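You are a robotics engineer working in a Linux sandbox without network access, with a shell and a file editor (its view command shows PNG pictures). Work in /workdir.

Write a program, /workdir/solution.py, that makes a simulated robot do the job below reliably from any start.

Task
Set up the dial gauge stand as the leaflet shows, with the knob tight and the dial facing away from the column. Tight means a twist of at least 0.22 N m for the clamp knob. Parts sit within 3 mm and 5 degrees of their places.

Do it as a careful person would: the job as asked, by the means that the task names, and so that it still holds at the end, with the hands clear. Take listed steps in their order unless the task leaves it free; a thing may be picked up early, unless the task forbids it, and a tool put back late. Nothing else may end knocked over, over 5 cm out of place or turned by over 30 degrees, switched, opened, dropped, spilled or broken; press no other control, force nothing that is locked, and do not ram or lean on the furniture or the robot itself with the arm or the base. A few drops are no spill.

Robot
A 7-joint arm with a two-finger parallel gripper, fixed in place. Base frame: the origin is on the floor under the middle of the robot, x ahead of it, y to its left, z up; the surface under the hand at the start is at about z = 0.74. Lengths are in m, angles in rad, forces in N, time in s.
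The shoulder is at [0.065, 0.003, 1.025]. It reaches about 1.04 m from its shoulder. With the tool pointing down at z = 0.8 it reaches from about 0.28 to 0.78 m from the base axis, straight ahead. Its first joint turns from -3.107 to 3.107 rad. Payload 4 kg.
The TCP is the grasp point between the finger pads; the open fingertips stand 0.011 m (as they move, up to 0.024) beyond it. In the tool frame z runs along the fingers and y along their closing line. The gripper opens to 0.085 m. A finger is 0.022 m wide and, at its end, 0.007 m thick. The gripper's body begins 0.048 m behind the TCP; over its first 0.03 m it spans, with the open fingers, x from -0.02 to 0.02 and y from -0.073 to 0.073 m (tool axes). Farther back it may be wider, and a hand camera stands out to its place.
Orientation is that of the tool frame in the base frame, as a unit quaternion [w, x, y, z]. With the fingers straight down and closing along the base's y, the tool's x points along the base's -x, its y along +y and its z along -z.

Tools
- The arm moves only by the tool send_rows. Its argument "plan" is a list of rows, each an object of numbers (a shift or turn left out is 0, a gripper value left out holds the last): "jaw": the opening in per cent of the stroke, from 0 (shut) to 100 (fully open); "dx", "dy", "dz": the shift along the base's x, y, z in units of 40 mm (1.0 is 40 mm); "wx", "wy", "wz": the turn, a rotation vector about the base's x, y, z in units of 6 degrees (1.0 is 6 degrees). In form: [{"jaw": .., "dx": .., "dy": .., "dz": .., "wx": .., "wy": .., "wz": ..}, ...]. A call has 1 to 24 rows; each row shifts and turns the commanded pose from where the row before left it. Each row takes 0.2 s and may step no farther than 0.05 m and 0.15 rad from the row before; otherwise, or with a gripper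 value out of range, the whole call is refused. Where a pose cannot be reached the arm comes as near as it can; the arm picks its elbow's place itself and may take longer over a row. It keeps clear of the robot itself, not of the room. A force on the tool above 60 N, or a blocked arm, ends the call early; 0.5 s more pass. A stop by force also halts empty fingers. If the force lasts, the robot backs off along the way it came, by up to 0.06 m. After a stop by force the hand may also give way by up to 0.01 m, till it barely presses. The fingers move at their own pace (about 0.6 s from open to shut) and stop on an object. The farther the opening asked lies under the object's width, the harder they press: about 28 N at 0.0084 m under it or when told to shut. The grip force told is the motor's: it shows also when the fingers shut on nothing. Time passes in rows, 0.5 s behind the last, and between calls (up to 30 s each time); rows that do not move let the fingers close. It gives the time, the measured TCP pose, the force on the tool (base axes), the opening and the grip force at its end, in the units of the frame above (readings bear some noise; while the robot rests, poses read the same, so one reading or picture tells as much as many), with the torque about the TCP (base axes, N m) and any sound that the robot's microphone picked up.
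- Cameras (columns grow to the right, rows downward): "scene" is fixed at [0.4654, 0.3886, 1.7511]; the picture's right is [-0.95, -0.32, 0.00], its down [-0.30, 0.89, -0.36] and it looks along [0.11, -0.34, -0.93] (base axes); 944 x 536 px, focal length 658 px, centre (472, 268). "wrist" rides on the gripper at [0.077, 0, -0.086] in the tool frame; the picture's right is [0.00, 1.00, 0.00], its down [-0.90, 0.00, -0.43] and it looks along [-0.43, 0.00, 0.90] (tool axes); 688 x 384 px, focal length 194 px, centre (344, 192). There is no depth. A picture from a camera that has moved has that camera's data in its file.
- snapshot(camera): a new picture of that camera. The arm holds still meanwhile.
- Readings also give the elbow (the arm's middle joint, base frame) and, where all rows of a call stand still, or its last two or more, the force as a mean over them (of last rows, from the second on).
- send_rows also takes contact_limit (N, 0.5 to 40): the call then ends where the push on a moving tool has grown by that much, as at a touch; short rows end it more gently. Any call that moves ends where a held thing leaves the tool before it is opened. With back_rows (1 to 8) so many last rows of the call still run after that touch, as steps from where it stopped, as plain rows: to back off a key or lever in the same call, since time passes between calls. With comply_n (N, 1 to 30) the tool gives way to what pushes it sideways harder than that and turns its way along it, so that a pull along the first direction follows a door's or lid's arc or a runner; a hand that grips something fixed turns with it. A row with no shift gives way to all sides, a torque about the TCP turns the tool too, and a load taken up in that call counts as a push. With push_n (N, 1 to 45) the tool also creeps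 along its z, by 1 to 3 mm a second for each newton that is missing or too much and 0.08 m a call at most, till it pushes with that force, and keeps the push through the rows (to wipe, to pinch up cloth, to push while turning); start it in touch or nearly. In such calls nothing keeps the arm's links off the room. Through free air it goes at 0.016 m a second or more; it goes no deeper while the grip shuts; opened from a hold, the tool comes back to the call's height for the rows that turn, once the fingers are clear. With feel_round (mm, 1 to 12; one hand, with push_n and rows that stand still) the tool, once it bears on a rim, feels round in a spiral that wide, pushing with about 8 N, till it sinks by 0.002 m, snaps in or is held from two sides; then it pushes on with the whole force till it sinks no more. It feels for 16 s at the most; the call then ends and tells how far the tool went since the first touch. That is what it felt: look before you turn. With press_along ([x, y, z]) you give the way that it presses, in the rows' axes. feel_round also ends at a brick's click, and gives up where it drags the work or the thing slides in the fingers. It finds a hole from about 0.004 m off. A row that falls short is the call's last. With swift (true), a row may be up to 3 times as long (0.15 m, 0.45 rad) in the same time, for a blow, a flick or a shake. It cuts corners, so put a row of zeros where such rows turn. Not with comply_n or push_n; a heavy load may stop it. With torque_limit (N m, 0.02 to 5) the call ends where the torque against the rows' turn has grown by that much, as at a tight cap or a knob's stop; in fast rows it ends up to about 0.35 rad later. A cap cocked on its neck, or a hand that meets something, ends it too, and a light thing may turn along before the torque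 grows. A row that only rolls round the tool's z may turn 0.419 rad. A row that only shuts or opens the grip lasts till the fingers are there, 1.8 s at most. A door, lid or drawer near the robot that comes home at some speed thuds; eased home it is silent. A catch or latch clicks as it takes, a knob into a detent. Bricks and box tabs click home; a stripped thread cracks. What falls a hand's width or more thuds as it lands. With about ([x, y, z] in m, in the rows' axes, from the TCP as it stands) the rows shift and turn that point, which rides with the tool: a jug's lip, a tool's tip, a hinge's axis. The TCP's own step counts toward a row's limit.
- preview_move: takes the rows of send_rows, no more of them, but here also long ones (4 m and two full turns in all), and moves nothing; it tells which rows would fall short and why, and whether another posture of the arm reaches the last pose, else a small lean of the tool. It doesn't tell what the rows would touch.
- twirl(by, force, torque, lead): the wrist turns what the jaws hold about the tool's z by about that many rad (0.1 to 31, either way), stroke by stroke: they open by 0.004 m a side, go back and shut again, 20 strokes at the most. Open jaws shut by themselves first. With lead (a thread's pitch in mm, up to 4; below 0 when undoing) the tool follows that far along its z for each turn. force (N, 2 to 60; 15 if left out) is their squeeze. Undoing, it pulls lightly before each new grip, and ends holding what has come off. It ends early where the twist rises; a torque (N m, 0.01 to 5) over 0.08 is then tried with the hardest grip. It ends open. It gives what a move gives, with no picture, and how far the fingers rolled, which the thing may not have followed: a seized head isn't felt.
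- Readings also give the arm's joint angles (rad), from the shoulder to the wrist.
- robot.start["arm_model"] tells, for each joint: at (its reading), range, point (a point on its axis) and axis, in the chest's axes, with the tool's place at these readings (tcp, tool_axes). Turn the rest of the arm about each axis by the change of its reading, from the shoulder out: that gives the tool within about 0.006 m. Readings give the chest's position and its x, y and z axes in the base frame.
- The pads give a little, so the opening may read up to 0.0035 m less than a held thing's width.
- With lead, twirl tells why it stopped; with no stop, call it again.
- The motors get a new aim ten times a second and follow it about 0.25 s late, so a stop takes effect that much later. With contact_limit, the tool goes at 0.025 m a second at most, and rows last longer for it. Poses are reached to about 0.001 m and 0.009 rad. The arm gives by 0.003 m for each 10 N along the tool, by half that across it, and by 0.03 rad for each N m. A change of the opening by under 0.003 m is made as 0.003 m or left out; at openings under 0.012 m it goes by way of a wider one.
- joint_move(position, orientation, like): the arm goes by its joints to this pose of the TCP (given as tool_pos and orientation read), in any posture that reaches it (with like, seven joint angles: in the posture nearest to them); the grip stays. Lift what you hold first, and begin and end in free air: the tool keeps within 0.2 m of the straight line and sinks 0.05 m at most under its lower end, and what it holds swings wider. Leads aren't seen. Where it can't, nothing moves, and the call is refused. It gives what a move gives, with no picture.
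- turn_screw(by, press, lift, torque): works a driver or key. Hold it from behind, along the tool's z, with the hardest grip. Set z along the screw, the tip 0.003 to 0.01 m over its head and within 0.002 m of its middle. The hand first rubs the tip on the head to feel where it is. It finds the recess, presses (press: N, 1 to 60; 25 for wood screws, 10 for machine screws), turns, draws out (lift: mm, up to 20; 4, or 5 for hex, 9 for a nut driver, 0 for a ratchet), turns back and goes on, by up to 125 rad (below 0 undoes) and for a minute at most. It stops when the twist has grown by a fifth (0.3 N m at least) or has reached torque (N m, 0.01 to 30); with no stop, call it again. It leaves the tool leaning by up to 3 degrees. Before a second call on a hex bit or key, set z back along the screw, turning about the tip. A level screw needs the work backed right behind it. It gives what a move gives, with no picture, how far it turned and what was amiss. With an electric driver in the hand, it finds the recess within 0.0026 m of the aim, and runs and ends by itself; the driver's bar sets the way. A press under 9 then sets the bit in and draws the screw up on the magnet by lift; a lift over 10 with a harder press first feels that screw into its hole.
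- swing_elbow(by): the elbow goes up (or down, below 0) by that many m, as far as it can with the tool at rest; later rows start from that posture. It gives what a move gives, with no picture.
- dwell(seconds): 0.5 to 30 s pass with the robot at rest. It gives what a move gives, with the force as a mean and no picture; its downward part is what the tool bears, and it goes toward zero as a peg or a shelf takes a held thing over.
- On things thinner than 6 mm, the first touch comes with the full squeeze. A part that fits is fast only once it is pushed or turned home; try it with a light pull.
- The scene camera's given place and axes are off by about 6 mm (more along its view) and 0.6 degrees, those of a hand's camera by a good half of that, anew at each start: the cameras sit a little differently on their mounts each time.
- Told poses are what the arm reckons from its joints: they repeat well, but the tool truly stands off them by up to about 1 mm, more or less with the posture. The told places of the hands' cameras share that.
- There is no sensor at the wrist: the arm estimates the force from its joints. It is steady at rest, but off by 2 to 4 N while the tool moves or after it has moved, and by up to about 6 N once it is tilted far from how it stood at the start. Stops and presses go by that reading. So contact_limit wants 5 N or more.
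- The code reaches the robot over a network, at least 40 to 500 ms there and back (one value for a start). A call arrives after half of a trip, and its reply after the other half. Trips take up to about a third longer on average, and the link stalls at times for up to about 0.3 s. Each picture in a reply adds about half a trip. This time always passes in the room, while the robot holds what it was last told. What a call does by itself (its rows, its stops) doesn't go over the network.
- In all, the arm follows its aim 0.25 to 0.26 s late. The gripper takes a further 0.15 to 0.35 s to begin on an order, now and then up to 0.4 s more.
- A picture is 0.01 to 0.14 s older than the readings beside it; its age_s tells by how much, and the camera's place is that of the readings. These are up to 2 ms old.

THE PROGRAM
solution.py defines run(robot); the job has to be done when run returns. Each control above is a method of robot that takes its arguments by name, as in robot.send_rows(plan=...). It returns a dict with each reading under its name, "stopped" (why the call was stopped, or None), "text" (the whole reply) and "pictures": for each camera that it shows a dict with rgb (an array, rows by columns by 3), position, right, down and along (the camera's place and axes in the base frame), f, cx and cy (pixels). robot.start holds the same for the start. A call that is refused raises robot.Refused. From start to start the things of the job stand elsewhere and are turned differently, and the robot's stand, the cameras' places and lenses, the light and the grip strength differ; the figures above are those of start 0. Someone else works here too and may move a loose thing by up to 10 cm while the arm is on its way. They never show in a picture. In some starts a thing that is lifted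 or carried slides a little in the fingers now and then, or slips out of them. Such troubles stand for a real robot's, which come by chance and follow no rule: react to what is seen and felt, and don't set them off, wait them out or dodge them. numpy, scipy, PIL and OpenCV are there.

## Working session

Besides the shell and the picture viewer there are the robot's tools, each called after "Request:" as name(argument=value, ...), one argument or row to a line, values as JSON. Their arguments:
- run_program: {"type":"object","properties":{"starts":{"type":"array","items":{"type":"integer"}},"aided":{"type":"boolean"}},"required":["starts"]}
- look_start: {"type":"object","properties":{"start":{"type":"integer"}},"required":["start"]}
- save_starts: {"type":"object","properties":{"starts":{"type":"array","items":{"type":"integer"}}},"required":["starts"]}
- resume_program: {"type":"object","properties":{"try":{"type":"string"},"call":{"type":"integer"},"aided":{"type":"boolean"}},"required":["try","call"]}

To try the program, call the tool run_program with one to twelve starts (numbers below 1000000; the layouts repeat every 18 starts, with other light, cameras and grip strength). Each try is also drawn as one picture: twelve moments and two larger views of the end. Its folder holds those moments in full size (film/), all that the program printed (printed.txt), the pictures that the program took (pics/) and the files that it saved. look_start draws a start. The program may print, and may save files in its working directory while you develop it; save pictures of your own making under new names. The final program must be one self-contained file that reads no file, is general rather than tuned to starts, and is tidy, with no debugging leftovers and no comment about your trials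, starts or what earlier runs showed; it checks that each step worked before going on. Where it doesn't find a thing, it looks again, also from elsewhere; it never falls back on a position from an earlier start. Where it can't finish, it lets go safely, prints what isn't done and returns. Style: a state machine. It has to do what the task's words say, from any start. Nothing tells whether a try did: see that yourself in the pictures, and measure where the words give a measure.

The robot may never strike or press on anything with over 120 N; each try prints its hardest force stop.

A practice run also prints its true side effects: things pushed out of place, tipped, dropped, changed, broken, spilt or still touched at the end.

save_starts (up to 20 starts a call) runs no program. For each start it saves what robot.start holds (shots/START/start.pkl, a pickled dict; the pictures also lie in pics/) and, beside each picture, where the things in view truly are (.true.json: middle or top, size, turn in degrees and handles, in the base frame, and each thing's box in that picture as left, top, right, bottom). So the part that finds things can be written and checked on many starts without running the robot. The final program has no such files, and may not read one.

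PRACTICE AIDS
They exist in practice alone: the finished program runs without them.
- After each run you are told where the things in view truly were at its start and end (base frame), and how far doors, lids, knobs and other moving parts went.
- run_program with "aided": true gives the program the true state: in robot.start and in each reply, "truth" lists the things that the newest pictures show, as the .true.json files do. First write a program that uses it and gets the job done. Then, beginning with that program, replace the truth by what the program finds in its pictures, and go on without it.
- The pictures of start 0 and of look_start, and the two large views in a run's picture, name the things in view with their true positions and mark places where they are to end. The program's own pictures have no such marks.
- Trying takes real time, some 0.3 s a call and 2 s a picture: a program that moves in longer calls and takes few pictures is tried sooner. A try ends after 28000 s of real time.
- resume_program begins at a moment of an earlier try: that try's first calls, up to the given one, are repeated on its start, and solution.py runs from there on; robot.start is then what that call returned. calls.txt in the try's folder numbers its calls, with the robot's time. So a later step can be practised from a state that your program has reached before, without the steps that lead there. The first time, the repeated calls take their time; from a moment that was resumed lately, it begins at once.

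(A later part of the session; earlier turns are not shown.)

```bash
cd /workdir && cat src/d_arm.py src/e_plan.py
```

```text
# ---------------------------------------------------------------------------- the arm

def rows_for(shift, spin, step):
    count = int(max(norm(shift) / step, norm(spin) / 0.12)) + 1
    values = np.r_[shift / 0.04, np.degrees(spin) / 6] / count
    return [dict(zip(("dx", "dy", "dz", "wx", "wy", "wz"), values.tolist()))] * count


class Arm:
    """The robot's controls in terms of poses, and a model of its joints with the elbow up."""

    def __init__(self, robot):
        self.robot, self.reading = robot, robot.start
        model = robot.start["arm_model"]
        points = np.array(model["point"] + [model["tcp"]]) + robot.start["chest position"]
        self.shoulder = np.r_[points[0, :2], points[1, 2]]
        self.links = norm(np.diff(points[1::2], axis=0))
        self.mount = np.zeros(6)
        self.aim = self.tool            # the commanded pose, from which rows go on

    @property
    def tool(self):
        return Pose(self.reading["tool_pos"], Rotation.from_quat(np.roll(self.reading["orientation"], -1)).as_matrix())

    @property
    def opening(self):
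        return self.reading["width"]

    @property
    def force(self):
        return np.array(self.reading["force"])

    def tool_at(self, joints):
        upper = turn(joints[0] * Z) @ turn(joints[1] * Y)
        fore = upper @ turn(-joints[2] * Z) @ turn(joints[3] * Y)
        hand = fore @ turn(-joints[4] * Z) @ turn(joints[5] * Y) @ turn((np.pi - joints[6]) * Z)
        return Pose(self.shoulder + self.links @ [upper[:, 2], fore[:, 2], hand[:, 2]], hand)

    def joints_for(self, tool):
        upper, fore, hand = self.links
        wrist = tool.p - hand * tool.R[:, 2] - self.shoulder
        elbow = np.arccos(np.clip((wrist @ wrist - upper ** 2 - fore ** 2) / (2 * upper * fore), -1, 1))
        swing = np.arctan2(wrist[1], wrist[0])
        lift = np.arctan2(norm(wrist[:2]), wrist[2]) - np.arctan2(fore * np.sin(elbow), upper + fore * np.cos(elbow))
        rest = (turn(swing * Z) @ turn((lift + elbow) * Y)).T @ tool.R @ turn(np.pi * Z)
        side = 1 if rest[0, 2] >= 0 else -1
        return np.array([swing, lift, 0, elbow, -np.arctan2(side * rest[1, 2], side * rest[0, 2]),
                         side * np.arccos(np.clip(rest[2, 2], -1, 1)),
                         -np.arctan2(side * rest[2, 1], -side * rest[2, 0])])

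    def strain(self, tool):
        """How awkward the pose is for the arm: near 0 at ease, infinite out of reach."""
        _, _, _, elbow, _, bend, roll = np.abs(self.joints_for(tool))
        if not (0.15 < elbow < 2.45 and bend < 1.97 and roll < 2.85):
            return np.inf
        return 2 * ramp(-elbow, -0.7, -0.15) + 2 * ramp(-bend, -0.6, -0.1) + 0.1 * roll + ramp(roll, 2.4, 2.85)

    def eased(self, tool):
        """The pose itself or, where it is just out of reach, leant outward a little."""
        axis = np.cross(tool.p, Z) / norm(tool.p[:2])
        leant = (tool.turned(angle * axis, tool.p) for angle in (0, 0.02, 0.04))
        return next((each for each in leant if self.strain(each) < np.inf), tool)

    def swing_path(self, joints, goal):
        """The poses that the tool passes when the arm goes by its joints."""
        last = self.joints_for(goal)
        count = 3 + int(np.abs(last - joints).max() / 0.15 + norm(self.tool_at(joints).p - goal.p) / 0.025)
        return [self.tool_at(each) for each in np.linspace(joints, last, count)]

    def do(self, control, **arguments):
        """Run a control; tell whether it ran to its end."""
        self.reading = getattr(self.robot, control)(**arguments)
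        return not self.reading["stopped"]

    def swing(self, goal):
        """Go to goal by the joints or, where the robot refuses that, along the same path in rows."""
        try:
            done = self.do("joint_move", position=goal.p.tolist(), like=self.joints_for(goal).tolist(),
                           orientation=np.roll(Rotation.from_matrix(goal.R).as_quat(), 1).tolist())
        except self.robot.Refused:
            path = [self.aim] + self.swing_path(np.array(self.reading["joint angles"]), goal)[1:]
            done = self.send([row for a, b in itertools.pairwise(path)
                              for row in rows_for(b.p - a.p, turn_vector(b.R @ a.R.T), 0.03)])
        self.aim = goal if done else self.tool
        return done and norm(self.tool.p - goal.p) < 0.01

    def send(self, rows, **options):
        return all(self.do("send_rows", plan=rows[sent:sent + 24], **options) for sent in range(0, len(rows), 24))

    def shift(self, by, spin=np.zeros(3), step=0.025, **options):
        """Shift and turn the tool in rows of at most step; tell whether it went all the way."""
        done = self.send(rows_for(by, spin, step), **options)
        share = 1 if done else (self.tool.p - self.aim.p) @ by / (by @ by + 1e-12)
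        self.aim = Pose(self.aim.p + share * by, turn(share * spin) @ self.aim.R)
        if "measured one" in (self.reading["stopped"] or "") or norm(self.aim.p - self.tool.p) > 0.008:
            self.aim = self.tool
        return done

    def move(self, goal, **options):
        return self.shift(goal.p - self.aim.p, turn_vector(goal.R @ self.aim.R.T), **options)

    def grip(self, opening):
        self.do("send_rows", plan=[{"jaw": float(np.clip(opening / 0.085 * 100, 0, 100))}])

    def look(self):
        return View(self.robot.snapshot(camera="wrist")["pictures"]["wrist"], self.mount, self.tool, self.opening)


# ---------------------------------------------------------------------------- planning

GAP = 0.012                 # how much wider than a part the fingers open
MARGIN = 0.02               # clearance on the way from place to place
TALLEST = 0.05              # on that way, everything stays above parts that have not been seen
GRIPS = [[hand_axes(*way) for way in np.radians(grid(np.arange(0, 360, step), np.arange(-180, 180, 7.5)))]
         for step in (15, 180)]                     # the tool's axes in the frame of a round part, and of a bar
Plan = namedtuple("Plan", "cost pose grip goal")    # where the part is, how it is taken, where it goes


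class Grip(Pose):
    """The tool in the frame of a part, which is as wide as width between the fingers."""

    def __init__(self, pose, width):
        super().__init__(pose.p, pose.R)
        self.width = width


def line(a, b):
    return [a.shifted(share * (b.p - a.p)) for share in np.linspace(0, 1, 2 + int(norm(b.p - a.p) / 0.012))]


class Bench:
    """What is known of the bench, its level and the place of each thing, and the ways over it."""

    def __init__(self, arm):
        self.arm, self.level, self.places = arm, 0.74, {}

    def solids(self, *without):
        return [solid for thing, pose in self.places.items() if thing not in without for solid in thing.placed(pose)]

    def seat(self, part):
        return (self.places[part.host] if part.host in self.seated() else self.seat(part.host)) * part.seat

    def seated(self):
        """The base and the parts that sit in their places on it."""
        things = [BASE] if BASE in self.places else []
        for part in PARTS:
            if part.host in things and part in self.places:
                off = (self.places[part.host] * part.seat).inverse() * self.places[part]
                if norm(off.p) < 0.0027 and (norm(turn_vector(off.R)) if part.period else tilt(off)) < 0.07:
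                    things.append(part)
        return things

    def in_guide(self, part, pose):
        """Whether the part at this pose is on its stub, column or bush, though perhaps not home."""
        off = pose(part.holds[0]) - self.seat(part)(part.holds[0])
        return norm(off[:2]) < 0.004 and -0.004 < off[2] < part.entry - 0.002 and part.entry > 0

    def stand(self):
        """One model of the base with the parts on it."""
        stand = Thing("stand", list(BASE.solids), period=FULL)
        for part in self.seated()[1:]:
            stand.add(part, self.places[BASE].inverse() * self.places[part])
        return stand

    def move_stand(self, pose):
        for part in self.seated()[1:]:
            self.places[part] = pose * self.places[BASE].inverse() * self.places[part]
        self.places[BASE] = pose

    def room(self, poses, skin, part=None, floor=0.0):
        """The least clearance of the skin at these poses, from the bench and from all but the part."""
        points = np.array([pose(skin) for pose in poses])
        room = min(clearance(points, self.solids(part, LEAFLET)).min(), points[..., 2].min() - self.level - floor)
        if LEAFLET in self.places:
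            room = min(room, clearance(points, LEAFLET.placed(self.places[LEAFLET])).min() - 0.012)
        return room

    def is_free(self, tool, skin, part=None):
        return self.arm.strain(tool) < np.inf and self.room([tool], skin, part, TALLEST) > MARGIN

    def route(self, goal, skin, part):
        """Two poses between which the arm can swing, with straight ways from here and to goal, or None."""
        def ways_out(pose):
            inward = -pose.p * FLAT / norm(pose.p[:2])
            least = min(self.room([pose], skin, part) - 0.002, 0.006)
            for up, back in itertools.product((0, 0.02, 0.035, 0.05, 0.07, 0.1, 0.14, 0.2), (0, 0.04, 0.12)):
                out = pose.shifted(up * Z + back * inward)
                if self.is_free(out, skin, part) and self.room(line(pose, out), skin, part) > least:
                    yield up + 1.5 * back, out

        start = self.arm.aim
        exits = list(ways_out(start))
        if self.room([start], skin, part, TALLEST) > MARGIN:
            exits.append((0, start))
        pairs = itertools.product(exits, list(ways_out(goal)))
        for (length, out), (_, into) in sorted(pairs, key=lambda pair: 1.2 * pair[0][0] + pair[1][0]):
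            joints = self.arm.joints_for(out) if length else np.array(self.arm.reading["joint angles"])
            if self.room(self.arm.swing_path(joints, into), skin, part, TALLEST) > 0.8 * MARGIN:
                return out, into
        return None

    def hover(self, part, pose, grip):
        """The tool drawn back from its grip till the fingertips are clear of the part."""
        points = grip.local(part.skin)
        nearest = points[np.abs(points[:, 0]) < 0.02, 2].min()
        return self.arm.eased(pose * grip * Pose((nearest - 0.012 - fingertip(grip.width + GAP)) * Z))

    def effort(self, tool):
        return self.arm.strain(tool) + tilt(tool, -1)

    def finger_room(self, part, pose, grip):
        """The clearance of the hand as it comes in round the part and shuts."""
        tool, skin = pose * grip, hand_skin(grip.width + GAP)
        room = self.room([tool], hand_skin(grip.width), part)
        if room <= 0 or clearance(tool(skin), part.placed(pose)) < 0.002:
            return 0.0
        hover = self.hover(part, pose, grip)
        return min(room, self.room(line(tool, hover), skin, part)) if self.arm.strain(hover) < np.inf else 0.0

    def plan(self, part, pose, goals):
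        """The best way to take the part at pose to one of the goals, or None.

        goals tells for a grip where the part may go, as pairs of an added cost and a pose.
        """
        def grip_at(axes, hold, depth):
            width = part.widths[hold]
            return Grip(Pose(part.holds[hold] - (fingertip(width) - depth) * axes[:, 2], axes), width)

        others, picks = self.solids(part), []
        for start, axes in itertools.product([pose * alias for alias in part.aliases], GRIPS[part is BRACKET]):
            slant = abs(start.R[2] @ axes[:, 1])
            if start.R[2] @ axes[:, 2] < -0.45 and slant < 0.6:
                picks += [(self.effort(start * grip_at(axes, hold, part.depths[0])) + 0.15 * hold + 2 * slant,
                           start, axes, hold) for hold in range(len(part.holds))]
        best = Plan(np.inf, None, None, None)
        for cost, start, axes, hold in sorted(picks, key=lambda pick: pick[0]):
            if cost >= best.cost:
                break
            grips = [grip_at(axes, hold, depth) for depth in part.depths]
            drops = sorted(((extra + self.effort(goal * grips[0]), goal) for extra, goal in goals(grips[0])
                            if cost + extra < best.cost and tilt(goal * grips[0], -1) < 1.65), key=lambda drop: drop[0])
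            if not drops or cost + drops[0][0] >= best.cost:
                continue
            eye = (start * grips[0])(CAMERA_ON_TOOL)
            cost += 3 * any(solid.hides(eye, start(part.holds[hold])) for solid in others)
            for rank, grip in enumerate(grips):
                room = self.finger_room(part, start, grip)
                base = cost + 0.1 * rank + 0.3 * ramp(-room, -0.0024, -0.0018) if room > 0.0018 else np.inf
                best = next((Plan(base + extra, start, grip, goal) for extra, goal in drops[:6]
                             if base + extra < best.cost and self.finger_room(part, goal, grip) > 0.0015), best)
        return best if best.grip else None

    def plan_fitting(self, part, pose):
        """The best way to take the part from pose straight to its seat, or None.

        A gauge that does not lie face up may go in turned aside, to be turned right with a new grip.
        """
        seat = self.seat(part)
        most_tilt = {GAUGE: 1.6, KNOB: 0.01}.get(part, 0.8)
        falls = (0, 0.004, 0.008) if part is BUSH else (0,)
        asides = span(2, 0.25) if part is GAUGE and tilt(pose) > 1 else [0]

        def goals(grip):
            tool = seat * grip
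            if tilt(tool, -1) > most_tilt:
                return []
            if part.period:
                return [(abs(tool.R[2, 1]) + 3 * abs(aside) + 3 * bool(aside), seat.turned(aside * Z, self.seat(BUSH).p))
                        for aside in asides]
            facing = np.arctan2(-grip.R[0, 1], grip.R[1, 1]) + np.pi
            return [(0.5 * abs(yaw) + 100 * fall, seat * Pose(fall * Z, turn((yaw - facing) * Z)))
                    for yaw in (0, -0.5, 0.5, -1, 1, -1.6, 1.6) for fall in falls]

        return self.plan(part, pose, goals) if part.lies_flat(pose) else None

    def free_spot(self, part, pose, views):
        """A bare spot of the bench within easy reach, near the part."""
        spots = grid(np.arange(0.4, 0.72, 0.02), np.arange(-0.4, 0.5, 0.02), [self.level])
        patch = spots[:, None] + np.vstack([circle(0, radius, 0.03)[0] for radius in (0.03, 0.07)])
        seen = sum(view.sample(np.dstack([view.tones["bench"] * view.free, view.free]), view.pixels(patch)).sum(1)
                   for view in views)
        room = np.min([solid.distance(spots + 0.01 * Z) for solid in self.solids(part)], 0)
        merit = (np.minimum(room, 0.12) - 0.1 * norm(spots - pose.p) - 0.3 * np.abs(norm(spots[:, :2]) - 0.56)
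                 + 0.1 * np.minimum(seen[:, 0] / (seen[:, 1] + 1), 0.85))
        return spots[merit.argmax()]

    def plan_parking(self, part, pose, spot):
        """The best way to set the part down at the spot so that it is nearer to being fitted, or None."""
        goals = []
        for resting, yaw in itertools.product(part.restings, np.arange(0, FULL, np.pi / 6)):
            goal = Pose(spot, turn(yaw * Z)) * resting
            goal = goal.shifted((spot - goal(part.middle)) * FLAT)
            if tilt(goal) > tilt(pose) + 0.8 or self.room([goal.shifted(0.012 * Z)], part.skin, part) < 0.01:
                continue
            if part.shows_yaw(goal) or not yaw:
                onward = self.plan_fitting(part, goal)
            if onward or tilt(goal) < tilt(pose) - 0.3 or norm((spot - pose.p)[:2]) > 0.05:
                cost = onward.cost if onward else 15 + 3 * tilt(goal)
                goals += [(cost + 100 * fall, goal.shifted(fall * Z)) for fall in (0, 0.005)]
        return self.plan(part, pose, lambda grip: goals)

    def plan_push(self, part, pose):
        """A pose of the shut fingers beside the part and a stroke that pushes it into the open, or None."""
        skin, points, others = hand_skin(0), pose(part.skin), self.solids(part)
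        middle, best = pose(part.middle), (np.inf, None)
        on_edge = part is BRACKET and abs(pose.R[2, 1]) > 0.95      # then a push at its top tips it flat
        height = points[:, 2].min() + (0.028 if on_edge else 0.004)
        least = min(clearance(points + 0.003 * Z, others) - 0.004, 0.002)
        for bearing, length in grid(np.arange(0, FULL, np.pi / 12), (0.02, 0.04, 0.08)):
            way = turn(bearing * Z) @ X
            swept = np.vstack([points + 0.003 * Z + share * length * way for share in (0.3, 0.6, 1)])
            if clearance(swept, others) < least:
                continue
            there = points + length * way
            hemmed = np.max([ramp(-solid.distance(there), -0.04, 0) for solid in others], 0).mean()
            hemmed += on_edge * (1 - abs(way @ pose.R[:, 2]))
            behind = points[np.abs((points - middle) @ np.cross(Z, way)) < 0.012] - middle
            tip = middle + ((behind @ way).min() - 0.016) * way
            for yaw, lean in grid(bearing + np.arange(4) * np.pi / 2, span(0.9, 0.45)):
                axes = hand_axes(yaw, lean)
                tool = Pose(tip - fingertip(0) * axes[:, 2], axes)
                tool = tool.shifted((height - tool(skin[skin[:, 2] > 0])[:, 2].min()) * Z)
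                stroke = (length + 0.008) * way
                cost = (10 * hemmed + 10 * abs(norm(there.mean(0)[:2]) - 0.56)
                        + self.effort(tool) + self.effort(tool.shifted(stroke)))
                if (cost < best[0] and clearance(tool(skin), part.placed(pose)) > 0.002
                        and self.room(line(tool, tool.shifted(stroke)), skin, part) > 0.002):
                    best = cost, (tool, stroke)
        return best[1]
```

```bash
cd /workdir && sed -n 1,270p src/f_job.py
```

```text
# ---------------------------------------------------------------------------- the job

State = Enum("State", "SURVEY CALIBRATE CHOOSE SEARCH INSPECT APPROACH PUSH GRASP CARRY PARK ALIGN SEAT "
                      "TIGHTEN RELEASE CHECK RECOVER FINISH GIVE_UP END")
MOST_VISITS = {State.SURVEY: 3, State.SEARCH: 5, State.RECOVER: 8}      # for each part; 14 for other states
NEAR_LOOKS = [(0.47, 0.62, 0.3), (0.47, 0, 0.3), (0.47, -0.55, 0.3), (0.6, 0, 0.7)]     # distance, bearing, lean
FAR_LOOKS = [(0.70, -0.36, 0.3), (0.68, 0.03, 0.3), (0.70, 0.42, 0.3)]
SIDES = [(1.5, 0), (-1.5, 0), (0, 0.1), (0.7, 0.6), (-0.7, 0.6), (2.5, 0), (-2.5, 0), (0, 0.6), (0, 1)]   # yaw, lean
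WORK_AREA = np.array([0.65, 0.05, 0]), 0.6                                              # middle, radius
LOOSE = [BUSH, REST, BRACKET, GAUGE, KNOB, SLEEVE, ANVIL, CYLINDER]                     # the plainest last
BUSH_IN_REST = 0.042
WIDE_OPEN = 0.085
TWIST = 0.35                # N m, half as much again as a tight knob needs
THREAD_PITCH = 1.25         # mm


class Setback(Exception):
    """A step did not work; resume is the state to go on from, once the hand is empty."""

    def __init__(self, text, resume=State.INSPECT):
        super().__init__(text)
        self.resume = resume


class Job:
    """The state machine. Each state is the method of its name and returns the next state."""

    def __init__(self, robot):
        self.arm = Arm(robot)
        self.bench = Bench(self.arm)
        self.places = self.bench.places
        self.views = []             # the latest views of the whole bench
        self.part = None            # the part whose turn it is
        self.spot = None            # where to look for it
        self.plan = None            # how it is taken, and where to
        self.offset = None          # that goal in the frame of its seat, None for a goal on the bench
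        self.held = None            # its pose in the tool frame, while the fingers hold it
        self.outline = None         # its edges as they looked when it was taken
        self.tight = False
        self.setback = None         # the last setback
        self.resume = None          # the state to go on from when a part has been put back

    def run(self):
        state, visits = State.SURVEY, Counter()
        while state is not State.END:
            visits[state, self.part] += 1
            if visits[state, self.part] > MOST_VISITS.get(state, 14):
                state = State.GIVE_UP
            note("STATE", state.name, self.part and self.part.name)
            try:
                state = getattr(self, state.name.lower())()
            except (Setback, self.arm.robot.Refused) as trouble:
                note("SETBACK", trouble)
                self.setback = trouble if isinstance(trouble, Setback) else Setback(str(trouble), State.SURVEY)
                state = State.END if state is State.GIVE_UP else State.RECOVER

    # -- moving

    def travel(self, goal):
        """Go to goal, clear of everything known; tell whether there is a way."""
        arm, skin = self.arm, hand_skin(self.arm.opening)
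        if self.held:
            skin = np.vstack([skin, self.held(self.part.skin)])
        route = self.bench.route(goal, skin, self.part if self.held else None)
        if not route:
            return False
        out, into = route
        if ((norm(out.p - arm.aim.p) > 0.005 and not arm.move(out)) or not arm.swing(into)
                or (norm(goal.p - into.p) > 0.005 and not arm.move(goal, contact_limit=10))):
            raise Setback("the arm was stopped on its way")
        return True

    def holds_part(self):
        return abs(self.arm.opening - self.plan.grip.width) < 0.005 and self.arm.reading["finger_force"] > 5

    def check_hold(self):
        if not self.holds_part():
            raise Setback("it is not in the fingers")

    def goal(self):
        return self.bench.seat(self.part) * self.offset if self.offset else self.plan.goal

    # -- looking

    def look_from(self, poses):
        skin = hand_skin(self.arm.opening)
        return [self.arm.look() for pose in poses if self.bench.is_free(pose, skin) and self.travel(pose)]

    def look_around(self, looks):
        return self.look_from(Pose(turn(bearing * Z) @ [distance, 0, self.bench.level + 0.23], hand_axes(bearing, lean))
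                              for distance, bearing, lean in looks)

    def stands_for(self, point, sides):
        """Poses from which to look at the point: one for each side that has room, unhindered ones first."""
        poses, skin, solids = [], hand_skin(self.arm.opening), self.bench.solids(self.part)
        for yaw, lean in sides:
            axes = hand_axes(np.arctan2(point[1], point[0]) + yaw, lean)
            tools = [Pose(point - distance * axes[:, 2], axes) for distance in (0.1, 0.13, 0.17, 0.22)]
            poses += [tool for tool in tools if self.bench.is_free(tool, skin)][:1]
        return sorted(poses, key=lambda tool: any(solid.hides(tool(CAMERA_ON_TOOL), point) for solid in solids))

    def on_seat(self, part, views):
        """How well the views show the part on or near its seat, and its pose there."""
        seat = self.goal() if part is GAUGE and self.offset else self.bench.seat(part)
        others, frame = self.bench.solids(part), Pose(seat(part.holds[0]))
        shifts, heights = span(0 if part.entry else 0.012, 0.001), np.arange(0, min(part.entry, 0.025) + 1e-6, 0.001)
        yaw = {GAUGE: 0.6, BRACKET: 0.1}.get(part, 0)
        views = closest_views(views, seat.p, 2)
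        pose = best_match(views, part, seat, grid(shifts, shifts, heights, [0], [0], span(yaw, 0.04)), frame, others)
        spread = [0, 0, 0.002, 0, 0.02 * (part is BRACKET), 0.1 * yaw] if part.entry else [0.002, 0.002, 0, 0, 0, 0]
        pose, share = fit(views, part, pose, spread, frame, others, reaches=(3, 2, 1.5, 1.5))
        note("on seat", part.name, share, (pose.p - seat.p) * 1000, np.degrees(turn_vector(pose.R @ seat.R.T)))
        return share, pose

    def sighting(self, thing, views, centre, radius):
        """The likeliest pose of the thing around centre, after its merit.

        The part whose turn it is may have fallen, so it is sought in every way and on every top.
        """
        bench, fallen = self.bench, thing is self.part
        tops = [(bench.solids(thing), bench.level, "bench", centre, radius)]
        for host in (BASE, REST):
            if fallen and host in self.places and norm((self.places[host].p - centre)[:2]) < radius + 0.1:
                top, *others = host.placed(self.places[host])
                tops.append((others + bench.solids(thing, host), top.pose.p[2] + top.half[2], top.tone,
                             top.pose.p, norm(top.half[:2])))
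        ways = list(itertools.product(thing.restings if fallen else thing.restings[:1], tops))
        if thing is BUSH:
            ways.append((Pose(), (bench.solids(BUSH, REST), bench.level + BUSH_IN_REST, "white", centre, radius)))
        sightings = [Pattern(thing, resting).search(views, *top) for resting, top in ways]
        if fallen:
            sightings.append(self.on_seat(thing, views))
        note("sight", thing.name, *max(sightings, key=lambda sighting: sighting[0]), [each[0] for each in sightings])
        return max(sightings, key=lambda sighting: sighting[0])

    def find(self, thing, views, centre, radius, least):
        """Look for the thing around centre and enter its place; tell whether it was found."""
        merit, pose = self.sighting(thing, views, centre, radius)
        if merit > least:
            draw("find", closest_views(views, pose.p, 1)[0], [(thing, pose)])
            self.places[thing] = pose
        return merit > least

    def find_others(self, views, centre, radius):
        """Enter the places of the other things around centre that are new or have moved."""
        for thing in LOOSE:
            pose = self.places.get(thing)
            if thing is self.part or (thing in self.bench.seated() and thing is not CYLINDER):
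                continue
            if not pose:
                near_bush = thing is REST and BUSH in self.places
                self.find(thing, views, *((self.places[BUSH].p, 0.05) if near_bush else (centre, radius)), 0.25)
            elif norm((pose.p - centre)[:2]) < radius:
                seen, share = follow(views, thing, pose, self.bench.solids(thing))
                if share > 0.55:
                    self.places[thing] = seen
                else:
                    self.find(thing, views, centre, radius, 0.55)

    def follow_stand(self, view):
        """Keep up with the base, which stands loose, and with the bracket, which has some play on it."""
        bench, old = self.bench, self.places[BASE]
        others = bench.solids(self.part, *bench.seated())
        others += self.part.placed(view.tool * self.held if self.held else self.places[self.part])
        new, share = fit([view], bench.stand(), old, [0.002, 0.002, 0, 0, 0, 0.02], blockers=others)
        note("stand", share, (new.p - old.p) * 1000, np.degrees(turn_vector(new.R @ old.R.T)[2]))
        if share < 0.3:
            raise Setback("the base is not where it was", State.SURVEY)
        step = np.r_[new.p - old.p, turn_vector(new.R @ old.R.T)]
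        pushed = norm(step[:3]) > 0.002 and share > 0.5 and tilt(view.tool, -1) < 0.9
        bench.move_stand(old.nudged(step * (1 if pushed else 0.4), Pose(old.p)))
        if self.tight and self.part is BUSH:
            seat = bench.seat(BRACKET)
            self.places[BRACKET], share = fit([view], BRACKET, seat, [0, 0.0003, 0, 0, 0, 0.01], Pose(seat.p, seat.R),
                                              others + bench.solids(BRACKET, BUSH), reaches=(3, 2, 1.5))
            note("bracket", share, (self.places[BRACKET].p - seat.p) * 1000, np.degrees(turn_vector(self.places[BRACKET].R @ seat.R.T)[2]))

    def follow_held(self, view):
        """Keep up with the held part, which may slide, tip or roll between the pads."""
        part, pose = self.part, view.tool * self.held
        hold = min(part.holds, key=lambda each: norm(self.held(each)))
        closing, axis = view.tool.R[:, 1], pose.R[:, 2]
        axes = np.array([np.cross(closing, axis), closing, axis]).T
        tip, roll = 0.2 * bool(part.period), 0.3 * (part is GAUGE)
        shifts, seen = span(0.009, 0.001), pose
        for steps in (grid(shifts, [0], shifts, [0], span(tip, 0.05), [0]),
                      grid([0], [0], [0], [0], span(tip / 2, 0.02), span(roll, 0.015))):
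            seen = best_match([view], self.outline, seen, steps, Pose(seen(hold), axes))
        frame = Pose(seen(hold), axes)
        seen, share = fit([view], self.outline, seen, [0.002, 0.0005, 0.002, 0, 0.15 * tip, 0.1 * roll], frame,
                          reaches=(3, 2, 1.5, 1.5))
        _, unmoved = fit([view], self.outline, pose, [0.0005, 0.0005, 0.0005, 0, 0, 0], frame, reaches=(1.5,))
        slide = norm(seen(part.skin) - pose(part.skin)).max()
        note("held", share, unmoved, slide * 1000, (seen(hold) - pose(hold)) * 1000, np.degrees(turn_vector(seen.R @ pose.R.T)))
        if slide > 0.0015 and share > max(0.45, unmoved + (0.03 if roll else 0.1)):
            self.held = view.tool.inverse() * seen
        elif unmoved < 0.3:
            raise Setback("it has shifted in the fingers")

    # -- the states

    def survey(self):
        """Look over the whole bench and find the base."""
        bench = self.bench
        self.arm.grip(WIDE_OPEN)
        self.views = self.look_around(NEAR_LOOKS)
        merit, base = Pattern(bench.stand(), Pose()).search(self.views, [], bench.level, "bench", *WORK_AREA)
        note("base", merit, base)
        if merit > 0.2:
            bench.move_stand(base)
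            self.note_leaflet()
        self.views += self.look_around(FAR_LOOKS) if BASE in self.places else []
        if merit <= 0.2:
            raise Setback("the base is not in sight", State.SURVEY)
        return State.CALIBRATE

    def note_leaflet(self):
        leaflet = find_leaflet(self.views, self.bench.level, self.places[BASE].p)
        if leaflet:
            self.places[LEAFLET] = leaflet

    def calibrate(self):
        """Learn how the camera sits on its mount from the base, seen from several sides; find the parts."""
        bench, stand = self.bench, self.bench.stand()
        middle = self.places[BASE]((stand.skin[:, 2].max() - 0.04) * Z)
        axes = [hand_axes(*way) for way in ((1.5, 0.5), (1.5, 0), (0, 0), (0, 0.5), (-1.5, 0), (-1.5, 0.5))]
        views = self.look_from(Pose(middle - 0.09 * each[:, 2], each) for each in axes)
        self.views += views
        base, _ = fit(self.views, stand, self.places[BASE], [0.01, 0.01, 0.01, 0, 0, 0.05],
                      reaches=(12, 10, 8, 6, 4, 3), mount_spread=[0.004] * 3 + [0.008] * 3)
        turns = [fit(views or self.views, stand, base * Pose(R=turn(quarter * np.pi / 2 * Z)),
                     [0.001, 0.001, 0, 0, 0, 0.01], reaches=(3, 2)) for quarter in range(4)]
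        base, share = fit(self.views, stand, max(turns, key=lambda entry: entry[1])[0],
                          [0.003, 0.003, 0.003, 0, 0, 0.02], mount_spread=[0.002] * 3 + [0.006] * 3)
        note("calibrated", share, base, self.arm.mount * 1000, [each[1] for each in turns])
        if share < 0.3:
            raise Setback("the base does not look as it should", State.SURVEY)
        bench.move_stand(base)
        bench.level = base.p[2]
        self.note_leaflet()
        if self.part and not self.find(self.part, self.views, *WORK_AREA, 0.25):
            self.places.pop(self.part, None)
        self.find_others(self.views, *WORK_AREA)
        return State.CHOOSE

    def left_to_do(self):
        return [part for part in PARTS if part not in self.bench.seated() or (part is KNOB and not self.tight)]

    def choose(self):
        """Take the next part in the leaflet's order."""
        if not self.left_to_do():
            return State.FINISH
        self.part = self.left_to_do()[0]
        return State.APPROACH if self.part in self.places else State.SEARCH

    def search(self):
        """Look for the part all over the bench."""
        self.arm.grip(WIDE_OPEN)
        self.views = self.look_around(NEAR_LOOKS + FAR_LOOKS)
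        if not self.find(self.part, self.views, *WORK_AREA, 0.25):
            raise Setback("it is not in sight", State.SURVEY)
        self.find_others(self.views, *WORK_AREA)
        self.spot = self.places[self.part](self.part.middle)
        return State.INSPECT

    def inspect(self):
        """Look closely at the spot where the part ought to be, from more sides as long as doubt remains."""
        self.arm.grip(WIDE_OPEN)
        stands, views = self.stands_for(self.spot, SIDES), []
        self.places.pop(self.part, None)
```

```bash
cd /workdir && sed -n 270,500p src/f_job.py; cat src/z_dev.py
```

```text
        self.places.pop(self.part, None)
        for first, least in ((0, 0.6), (2, 0.5), (4, 0.35)):
            views += self.look_from(stands[first:first + 2])
            merit, pose = self.sighting(self.part, views, self.spot, 0.17) if views else (0, None)
            if merit > 0.35 and norm((pose(self.part.middle) - self.spot)[:2]) > 0.05 + 0.05 * (merit > 0.7):
                self.spot = pose(self.part.middle)
                return State.INSPECT
            if merit > least:
                draw("find", closest_views(views, pose.p, 1)[0], [(self.part, pose)])
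                self.places[self.part] = pose
                self.find_others(views, self.spot, 0.12)
                return State.CHOOSE
        return State.SEARCH

    def approach(self):
        """Plan the grip, go before it and make sure that the part still lies there."""
        bench, part, pose = self.bench, self.part, self.places[self.part]
        self.spot = pose(part.middle)
        fitting = bench.plan_fitting(part, pose)
        self.plan = fitting or bench.plan_parking(part, pose, bench.free_spot(part, pose, self.views))
        if not self.plan:
            return State.PUSH
        self.offset = fitting and bench.seat(part).inverse() * fitting.goal
        pose = self.places[part] = self.plan.pose
        note("plan", "fit" if fitting else "park", self.plan.cost, pose * self.plan.grip, self.plan.goal * self.plan.grip)
        self.arm.grip(self.plan.grip.width + GAP)
        if not self.travel(bench.hover(part, pose, self.plan.grip)):
            raise Setback("there is no clear way to it")
        view = self.arm.look()
        seen, share = follow([view], part, pose, bench.solids(part))
        moved = norm(seen(part.skin) - pose(part.skin)).max()
        draw("hover", view, [(part, seen)])
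        note("hover", share, moved * 1000, (seen.p - pose.p) * 1000, np.degrees(turn_vector(seen.R @ pose.R.T)[2]))
        if share < 0.42:
            return State.INSPECT
        self.places[part] = seen
        return State.GRASP if moved < 0.005 else State.APPROACH

    def push(self):
        """Push a part that the fingers cannot take where it lies out into the open."""
        arm, push = self.arm, self.bench.plan_push(self.part, self.places[self.part])
        if not push:
            raise Setback("there is no way to take it")
        tool, stroke = push
        note("push", tool, stroke * 1000)
        arm.grip(0)
        if not self.travel(tool):
            raise Setback("there is no clear way to it")
        arm.shift(stroke, step=0.003, contact_limit=10)
        self.spot = self.spot + (arm.aim.p - tool.p)
        arm.move(tool, step=0.008)
        self.places.pop(self.part)
        self.look_around(NEAR_LOOKS[1:2])
        return State.INSPECT

    def grasp(self):
        """Take the part, see how it sits in the fingers and lift it."""
        arm, part, pose = self.arm, self.part, self.places[self.part]
        hover = self.bench.hover(part, pose, self.plan.grip)
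        arm.move(hover)
        if not arm.move(pose * self.plan.grip, step=0.003, contact_limit=8):
            arm.move(hover, step=0.008)
            raise Setback("the fingers met something")
        arm.grip(0)
        self.held = self.plan.grip.inverse()
        self.check_hold()
        view, others = arm.look(), self.bench.solids(part)
        pose, share = fit([view], part, pose, [0.002, 0.002, 0, 0, 0, 0.05 * part.shows_yaw(pose)], blockers=others)
        draw("grasp", view, [(part, pose)])
        note("grasped", share, arm.opening, ((arm.tool.inverse() * pose).p - self.held.p) * 1000, np.degrees(turn_vector(pose.R @ (arm.tool * self.held).R.T)))
        self.places[part], self.held = pose, arm.tool.inverse() * pose
        self.outline = Outline(view, part, pose, others) if share > 0.4 else part
        if self.offset and self.bench.in_guide(part, pose):
            if part.period:
                arm.move(arm.aim.turned(turn_vector(self.goal().R @ pose.R.T) * Z, pose(part.holds[0])), step=0.002)
            return State.SEAT
        arm.shift(0.025 * Z, step=0.008)
        self.check_hold()
        return State.CARRY

    def carry(self):
        above = self.part.entry + 0.016 if self.offset else 0.02
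        if not self.travel(self.arm.eased(self.goal().shifted(above * Z) * self.held.inverse())):
            raise Setback("there is no clear way with it")
        self.check_hold()
        return State.ALIGN if self.offset else State.PARK

    def park(self):
        """Set the part down."""
        self.arm.shift(-0.028 * Z, step=0.0012, contact_limit=6)
        self.places[self.part] = self.goal()
        return State.RELEASE

    def align(self):
        """Bring the part straight above its seat."""
        arm, part = self.arm, self.part
        for _ in range(3):
            view = arm.look()
            self.follow_held(view)
            self.follow_stand(view)
            draw("align", view, [(part, view.tool * self.held), (self.bench.stand(), self.places[BASE])])
            now, goal = arm.aim * self.held, self.goal()
            note("align", (now.p - goal.p) * 1000, np.degrees(turn_vector(now.R @ goal.R.T)))
            spin = turn_vector(goal.R @ now.R.T) if part.period else np.cross(now.R[:, 2], Z)
            tool = arm.aim.turned(spin, now.p).shifted(goal.p + (part.entry + 0.007) * Z - now.p)
            far = norm((tool.p - arm.aim.p)[:2]) > 0.002
            arm.move(tool, step=0.003, contact_limit=8)
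            self.check_hold()
            if not far:
                break
        return State.SEAT

    def seat(self):
        """Lower the part till it is home: lightly, then firmly, then feeling round for its guide."""
        arm, part = self.arm, self.part
        home = self.goal().p[2] + (part.entry - 0.0005) * (part is KNOB)

        def left():
            return (arm.tool * self.held).p[2] - home

        def lower(to, **options):
            arm.move(arm.tool.shifted((to - left()) * Z), **options)

        beyond = 0.004 if self.offset.p[2] < 0.001 else 0
        arm.shift(-(left() + beyond) * Z, step=0.0012, contact_limit=7)
        for feel in (0, 3, 6):
            self.check_hold()
            note("seating", left() * 1000, arm.force, arm.reading["moment"])
            if left() < (0.005 if feel or not part.entry else 0.002):
                break
            if part is GAUGE and (feel or left() > part.entry - 0.005):
                break                       # a push from the side would turn it in the fingers
            if feel and part.entry:
                arm.do("send_rows", plan=[{"dz": 0}] * 6, push_n=12, feel_round=feel, press_along=[0, 0, -1])
                arm.aim = arm.tool
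            lower(-1.5 * beyond, step=0.001, contact_limit=16)
        self.check_hold()
        note("seated", left() * 1000, arm.force)
        if left() > 0.006:
            raise Setback("it does not go home")
        self.places[part] = self.goal()
        return State.TIGHTEN if part is KNOB else State.RELEASE

    def tighten(self):
        """Screw the knob down till it resists the twist twice running, the second time at once."""
        arm, resisted = self.arm, False
        for _ in range(5):
            arm.do("twirl", by=18, force=20, torque=TWIST, lead=THREAD_PITCH)
            resists = "torque asked for" in (arm.reading["stopped"] or "")
            note("twirl", arm.reading["fingers rolled"], arm.reading["stopped"])
            self.tight = resisted and resists and arm.reading["fingers rolled"] < 1.5
            if self.tight or (arm.reading["stopped"] and not resists):
                break
            resisted = resists
        arm.aim = arm.tool
        return State.RELEASE

    def release(self):
        """Let go and draw the fingers back."""
        arm, part = self.arm, self.part
        arm.grip(self.plan.grip.width + GAP)
        pose, grip, self.held = arm.tool * self.held, Grip(self.held.inverse(), self.plan.grip.width), None
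        self.spot = pose(part.middle)
        arm.move(self.bench.hover(part, pose, grip), step=0.008)
        resume, self.resume = self.resume, None
        return resume or (State.CHECK if self.offset else State.APPROACH)

    def check(self):
        """See whether the part sits in its place."""
        part, view = self.part, self.arm.look()
        if part is not GAUGE:
            self.follow_stand(view)
        share, pose = self.on_seat(part, [view])
        draw("check", view, [(part, pose), (BASE, self.places[BASE])])
        self.places[part] = pose
        if share < 0.45 or part not in self.bench.seated():
            return State.INSPECT
        self.places[part] = self.bench.seat(part) if part.entry else pose
        return State.CHOOSE

    def recover(self):
        """After a setback: put a held part back where it came from, or note where it fell."""
        arm, part = self.arm, self.part
        arm.aim = arm.tool
        if self.held and self.holds_part():
            if self.bench.in_guide(part, self.plan.pose):
                return State.RELEASE
            low = (arm.tool * self.held).p[2] - self.bench.seat(part).p[2]
            arm.shift(np.clip(part.entry + 0.016 - low, 0.005, 0.09) * Z, step=0.004, contact_limit=15)
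            self.offset, self.resume = None, State.SURVEY
            self.plan = self.plan._replace(goal=self.plan.pose)
            return State.CARRY
        if self.held:
            self.spot = np.r_[(arm.tool * self.held)(part.middle)[:2], self.bench.level + 0.045]
            self.places.pop(part, None)
            self.held = self.resume = None
            arm.grip(self.plan.grip.width + GAP)
            arm.shift(-0.02 * arm.tool.R[:, 2], step=0.008)
        return self.setback.resume if self.spot is not None and part else State.SURVEY

    def finish(self):
        """Draw the hand clear and make sure from there that the dial still faces the right way."""
        self.spot = self.places[GAUGE](GAUGE.middle)
        views = self.look_from(self.stands_for(self.spot + 0.03 * Z, [(0, 0.8), (0, 0.6), (0, 0.3)])[:1])
        if not views:
            raise Setback("there is no clear way back")
        share, self.places[GAUGE] = self.on_seat(GAUGE, views)
        draw("finish", views[-1], [(GAUGE, self.places[GAUGE]), (BASE, self.places[BASE])])
        if share < 0.35 or self.left_to_do():
            return State.INSPECT
        print("The stand is set up.")
        return State.END

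    def give_up(self):
        """Say what is not done, set down what is held and draw the hand clear."""
        arm = self.arm
        print(f"Not done: {', '.join(part.name for part in self.left_to_do()) or 'the last look'}."
              f" Last trouble: {self.setback or 'it was not found in place'}.")
        arm.aim = arm.tool
        if self.held and self.holds_part():
            arm.shift((self.bench.level - (arm.tool * self.held)(self.part.skin)[:, 2].min() - 0.005) * Z,
                      step=0.002, contact_limit=6)
            arm.grip(self.plan.grip.width + GAP)
            arm.shift(-0.04 * arm.tool.R[:, 2], step=0.008)
        self.held = None
        self.look_around(NEAR_LOOKS[1:2])
        return State.END


def run(robot):
    Job(robot).run()


# ---- development only
import json, os, pickle, time, traceback
np.set_printoptions(precision=2, suppress=True, linewidth=200)
REPLAY = None
EXP = None
JOB = []
_init = Job.__init__
def _init2(s, r): JOB.append(s); _init(s, r)
Job.__init__ = _init2
OUT = "."
_calls = []
def _fmt(a):
    if isinstance(a, Pose):
        return "P[%.4f %.4f %.4f|x %s z %s]" % (*a.p, a.R[:, 0].round(2), a.R[:, 2].round(2))
    if isinstance(a, (float, np.floating)): return "%.4g" % a
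    if isinstance(a, (list, tuple)): return "[" + " ".join(map(_fmt, a)) + "]"
    return str(a)
def note(*a):
    with open(OUT + "/log.txt", "a") as f: f.write("%d " % len(_calls) + " ".join(map(_fmt, a)) + "\n")
def draw(name, v, items, k=3, pad=25):
    os.makedirs(OUT + "/ov", exist_ok=True)
    P = [pose(v.seen_edges(t, pose, [s for u, q in items if u is not t for s in u.placed(q)], 3 * norm(pose.p - v.camera.p) / v.focal)[0]) for t, pose in items]
    uv = v.pixels(np.vstack(P + [items[0][1].p[None]]))
    a = np.clip(uv.min(0) - pad, 0, v.size - 20).astype(int); b = np.clip(uv.max(0) + pad, a + 10, v.size).astype(int)
    im = cv2.resize(np.clip(v.image, 0, 255).astype(np.uint8)[a[1]:b[1], a[0]:b[0], ::-1], None, fx=k, fy=k, interpolation=cv2.INTER_CUBIC)
    for q in (uv - a + .5) * k - .5:
        x, y = np.rint(q).astype(int)
        if 0 <= y < im.shape[0] - 1 and 0 <= x < im.shape[1] - 1: im[y:y + 2, x:x + 2] = (0, 0, 255)
    cv2.imwrite(OUT + "/ov/%03d_%s.jpg" % (len(_calls), name), im)
def _slim(r):
    r = dict(r)
    if "pictures" in r: r["pictures"] = {k: {**p, "rgb": cv2.imencode(".png", np.asarray(p["rgb"]))[1]} for k, p in r["pictures"].items()}
    return r
def _fat(r):
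    r = dict(r)
    if "pictures" in r: r["pictures"] = {k: {**p, "rgb": cv2.imdecode(p["rgb"], 1)} for k, p in r["pictures"].items()}
    return r
class Done(BaseException): pass
class Recorder:
    def __init__(self, robot, replay):
        self.robot, self.old = robot, []
        self.Refused = robot.Refused if robot else type("Refused", (Exception,), {})
        if replay:
            start, calls = pickle.load(open(replay[0] + "/rec.pkl", "rb"))
            self.start, self.old = _fat(start), calls[:replay[1]]
        else: self.start = robot.start
    def __getattr__(self, name):
        def call(**k):
            n = len(_calls)
            if n < len(self.old):
                if self.old[n][0] != name: note("MISMATCH", name, self.old[n][0]); raise Done()
                r = self.old[n][2]; _calls.append(self.old[n]); r = _fat(r) if isinstance(r, dict) else self.Refused(r)
            else:
                if not self.robot: raise Done()
                if EXP and not self.__dict__.get("in_exp"):
                    self.in_exp = True; EXP(JOB[0]); raise Done()
                try: r = getattr(self.robot, name)(**k); _calls.append((name, k, _slim(r)))
                except self.Refused as e: r = e; _calls.append((name, k, str(e)))
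            if isinstance(r, Exception): note("  REFUSED", name, str(r)); raise r
            if name != "snapshot":
                rows = k.get("plan") or []
                s = np.array([sum(w.get(a, 0) for w in rows) for a in ("dx", "dy", "dz")]) * 40
                note("  .", name, "%dx%s" % (len(rows), s.round(1)) if rows else "", {a: b for a, b in k.items() if a not in ("plan", "position", "orientation", "like")} or "",
                     r.get("tool_pos"), "F", r.get("force"), "w", r.get("width"), r.get("finger_force"), "t", r.get("clock"), r.get("stopped") or "")
            return r
        return call
DROP = {}
_dropped, _rng, _carry = set(), [], Job.carry
def _carry2(job):
    arm = job.arm
    if not _rng: _rng.append(np.random.default_rng(int(np.asarray(arm.robot.start["pictures"]["wrist"]["rgb"]).sum())))
    key = job.part.name.split()[-1]
    if key in _dropped or not job.offset: return _carry(job)
    _dropped.add(key)
    if _rng[0].random() >= DROP.get(key, 0): return _carry(job)
    swing = arm.swing
    def part_way(goal):
        j0 = np.array(arm.reading["joint angles"]); s = _rng[0].uniform(0.1, 1)
        swing(arm.tool_at(j0 + s * (arm.joints_for(goal) - j0))); pose = arm.tool * job.held
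        arm.grip(job.plan.grip.width + 0.008); arm.do("dwell", seconds=1)
        note("DROPPED", key, s, pose, [(t["centre"], t["yaw"], t["tilt"], t["foot_top_z"]) for t in arm.reading.get("truth", []) if t["name"] == job.part.name])
        return False
    arm.swing = part_way
    try: return _carry(job)
    finally: del arm.swing
Job.carry = _carry2
_run = run
def run(robot):
    rec = Recorder(robot, REPLAY); t = time.process_time()
    try: _run(rec)
    except Done: pass
    except Exception: note(traceback.format_exc()); print(traceback.format_exc()[-600:])
    note("cpu", time.process_time() - t)
    if robot: pickle.dump((_slim(rec.start), _calls), open(OUT + "/rec.pkl", "wb"))
```

```bash
cd /workdir && cat t_ask.py t_find.py lg.sh ed.py ov.py crop.py; ls runs; ls
```

```text
from t_find import *
import rp
def cases(pat):
    for d in sorted(glob.glob('runs/'+pat)):
        L=open(d+'/log.txt').read().splitlines()
        for k,l in enumerate(L):
            if 'DROPPED' in l:
                a=int(l.split()[0]); q=re.search(r'\[\[\[([^\]]*)\] (\S+) (\S+)',l)
                b=next(int(x.split()[0]) for x in L[k:] if re.search('STATE (CHOOSE|SEARCH)',x))
                if q: yield d[5:],a,b,np.array(q[1].split(),float),float(q[3])
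def setup(run,a,b):
    f='/tmp/case_%s_%d.pkl'%(run,a); j,V=job_at(run,a)
    if not os.path.exists(f):
        p=find_leaflet([V[n]() for n in sorted(V)[:13]],j.bench.level,j.places[BASE].p); pickle.dump((p.p,p.R),open(f,'wb'))
    j.places[LEAFLET]=Pose(*pickle.load(open(f,'rb')))
    ns=[n for n in sorted(V) if a<n<=b]
    return j,[V[n]() for n in ns[:6]]
if __name__=='__main__':
  ims=[]
  for k,(run,a,b,truth,tl) in enumerate(list(cases('020*'))+list(cases('021*'))):
    if sys.argv[2:] and str(k) not in sys.argv[2:]: continue
    j,views=setup(run,a,b)
    if len(views)<int(sys.argv[1]): continue
    t=time.time(); e,m,sk,p=search_askew(views,j.part,j.bench.solids(),j.bench.level,truth+[.02,.03,0],.15)
    print(k,run,len(views),j.part.name[-6:],'ev %.2f sh %.2f sunk %.0f'%(e,m,sk*1000),((p(j.part.middle)-truth)*1000).round(),'tilt %.0f/%.0f'%(np.degrees(tilt(p)),tl),end=' || ')
    ims+=[over(v,j.part,p,j.bench.solids(),200) for v in closest_views(views,p.p,1)]
    if os.environ.get('F'):
        old=j.part; j.places[old]=p
        for q in [old]+[x for x in (ANVIL,CYLINDER,SLEEVE,KNOB) if PARTS.index(x)==PARTS.index(old)-1]:
            e,m,sk,p=search_askew(views,q,j.bench.solids(),j.bench.level,truth,.15)
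            print(q.name[-4:],'%.2f %.2f %.0f'%(e,m,sk*1000),end=' | ')
    print(flush=True)
  ims and mont(ims,'/workdir/v/%s.png'%os.environ.get('O','m'),min(8,len(ims)))
"""t_find.py RUN part from to x,y,z [askew]: the sighting of a part in the recorded views between two calls"""
from crop import *
def job_at(run,n):
    m,bp=calib(run); a,V,C=load(run,m); j=Job.__new__(Job); j.arm=a; j.bench=Bench(a); j.places=j.bench.places; j.offset=None
    j.places[BASE]=Pose(bp); j.bench.level=bp[2]; T={t.name:t for t in PARTS+[REST]}
    for l in open(glob.glob(f'/workdir/runs/{run}*')[0]+'/log.txt'):
        w=l.split()
        if not w[0].isdigit() or int(w[0])>n: continue
        q=re.search(r'^\d+ (?:find|sight) (\w+ \w+) (?:False )?([\d.]+) P\[([^|]*)\|x \[([^\]]*)\] z \[([^\]]*)\]',l)
        if q and float(q[2])>.3 and (q[1] not in [t.name for t in j.places] or float(q[2])>.55):
            x,z=[np.array(q[k].split(),float) for k in (4,5)]
            j.places[T[q[1]]]=Pose(np.array(q[3].split(),float),Rotation.from_matrix(np.array([x,np.cross(z,x),z]).T).as_matrix())
        q=re.search(r'^\d+ STATE \w+ (\w+ \w+)',l)
        if q: j.part=T[q[1]]
    for p in PARTS[:PARTS.index(j.part)]: j.places[p]=j.bench.seat(p)
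    j.places.pop(j.part,None)
    return j,V
def over(v,part,pose,others,size=320):
    c=pose(part.middle); im=crop(v,c,.07,size); k=.07*v.focal/norm(c-v.camera.p); s=size/(2*k)
    for q in (v.pixels(pose(v.seen_edges(part,pose,others,.003)[0]))-v.pixels(c))*s+size/2: cv2.circle(im,tuple(np.rint(q).astype(int).tolist()),1,(0,0,255),-1)
    return im
def test(run,sets,truth,askews=(False,)):
    ims=[]
    for a,b in sets:
        j,V=job_at(run,a); views=[V[n]() for n in sorted(V) if a<=n<=b]
        for askew in askews:
            t=time.time(); m,p=j.sighting(j.part,views,np.array(truth),0.12)
            print(run,a,b,len(views),j.part.name,askew,'%.2f'%m,((p(j.part.middle)-truth)*1000).round(),'tilt %.0f'%np.degrees(tilt(p)),'%.0fs'%(time.time()-t),flush=True)
            ims.append(over(closest_views(views,p.p,1)[0],j.part,p,j.bench.solids()))
    return ims
if __name__=='__main__':
    ims=[]
    for spec in sys.argv[1:]:
        run,sets,truth=spec.split(':'); ims+=test(run,eval(sets+','),eval(truth))
    mont(ims,'/workdir/v/m.png',min(4,len(ims)))
#!/bin/bash
# lg.sh RUN [from to]: the notes of a run, without moves
d=$(ls -d /workdir/runs/$1* | head -1)
if [ -n "$2" ]; then awk -v a=$2 -v b=$3 '$1>=a && $1<=b' $d/log.txt | sed "s/; the commanded.*//; s/the force on the tool changed by as much as was asked/CONTACT/; s/'contact_limit'/cl/" | cut -c1-${4:-170}
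else grep -v "^[0-9]*   \. \|STATE" $d/log.txt | sed 's/P\[\([^|]*\)|[^]]*\][^]]*\]\]/P[\1]/g' | cut -c1-150; fi
def sub(f,a,b,c=1):
    f='/workdir/src/'+f+'.py'; s=open(f).read(); assert a in s,(f,a); open(f,'w').write(s.replace(a,b) if c==0 else s.replace(a,b,c))
def between(f,a,b,new):
    f='/workdir/src/'+f+'.py'; s=open(f).read(); i=s.index(a); j=s.index(b,i) if b else len(s); open(f,'w').write(s[:i]+new+s[j:])
import sys,glob
from mont import mont
d=glob.glob(f'/workdir/runs/{sys.argv[1]}*')[0] if sys.argv[1]!='rp' else '/tmp/rp'
fs=[f for f in sorted(glob.glob(d+'/ov/*.jpg')) if int(sys.argv[2])<=int(f.split('/')[-1][:3])<=int(sys.argv[3])]
import cv2
ims=[]
H=int(sys.argv[4]) if len(sys.argv)>4 else 400
for f in fs:
    im=cv2.imread(f); k=H/max(im.shape[:2]); im=cv2.resize(im,None,fx=k,fy=k,interpolation=cv2.INTER_AREA if k<1 else cv2.INTER_CUBIC); cv2.putText(im,f.split('/')[-1][:-4],(4,14),0,0.5,(0,255,255),1); ims.append(im)
mont(ims,'/workdir/v/m.png',min(len(ims),max(1,1600//H)))
from rp import *
import re
def calib(run):
    l=[x for x in open(glob.glob(f'/workdir/runs/{run}*')[0]+'/log.txt') if 'calibrated' in x][0]
    m=np.array([float(x) for x in re.findall(r'\]\] \[([^\]]*)\]',l)[0].split()])/1000
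    return m,np.array([float(x) for x in re.findall(r'P\[([^|]*)\|',l)[0].split()])
def crop(v,p,r=0.06,size=320,im=None):
    c=v.pixels(np.array(p)); k=r*v.focal/norm(p-v.camera.p); s=size/(2*k)
    M=np.array([[s,0,size/2-s*c[0]],[0,s,size/2-s*c[1]]])
    return cv2.warpAffine(rgb_im(v) if im is None else im,M,(size,size),flags=cv2.INTER_CUBIC)
if __name__=='__main__':
    ims=[]
    for spec in sys.argv[1:]:
        run,ns,p=spec.split(':'); a,V,C=load(run,calib(run)[0]); p=np.array(eval(p))
        for n in eval(ns+','):
            n=max(k for k in V if k<=n); im=crop(V[n](),p[:3],*p[3:]); cv2.putText(im,f'{run} {n}',(4,14),0,0.5,(0,255,255),1); ims.append(im)
    mont(ims,'/workdir/v/m.png',min(5,len(ims)))
002_start4
003_start0
004_start0
005_start0
006_start1
007_start0
008_start11
008_start12
008_start13
008_start14
008_start15
008_start16
008_start2
008_start3
008_start4
008_start5
008_start7
008_start9
009_start1
010_start1
011_start1
012_start1
013_start10
013_start13
013_start2
013_start8
014_start8
015_start16
016_start18
016_start20
016_start21
016_start22
016_start24
016_start25
016_start26
016_start27
017_start26
018_start26
019_start26
020_start19
020_start23
020_start28
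020_start29
020_start30
020_start31
020_start32
020_start33
020_start35
021_start36
021_start37
021_start38
021_start39
021_start40
021_start41
021_start42
021_start43
021_start44
021_start45
021_start46
021_start47
build.py
col1.py
crop.py
dv.py
ed.py
exp.py
geo1.py
geo2.py
geo3.py
geo4.py
geo5.py
lg.sh
lib0.py
mont.py
ov.py
pics
rp.py
runs
shots
solution.py
src
src_v1
src_v2
src_v3
start0
t_aim.py
t_ask.py
t_det.py
t_find.py
t_fing.py
t_gran.py
t_hand.py
t_hand2.py
t_kin.py
t_plan.py
t_rec.py
t_slide.py
t_slip.py
t_sw.py
tr.py
tt.py
v
vis0.py
vis1.py
x1.npy
```

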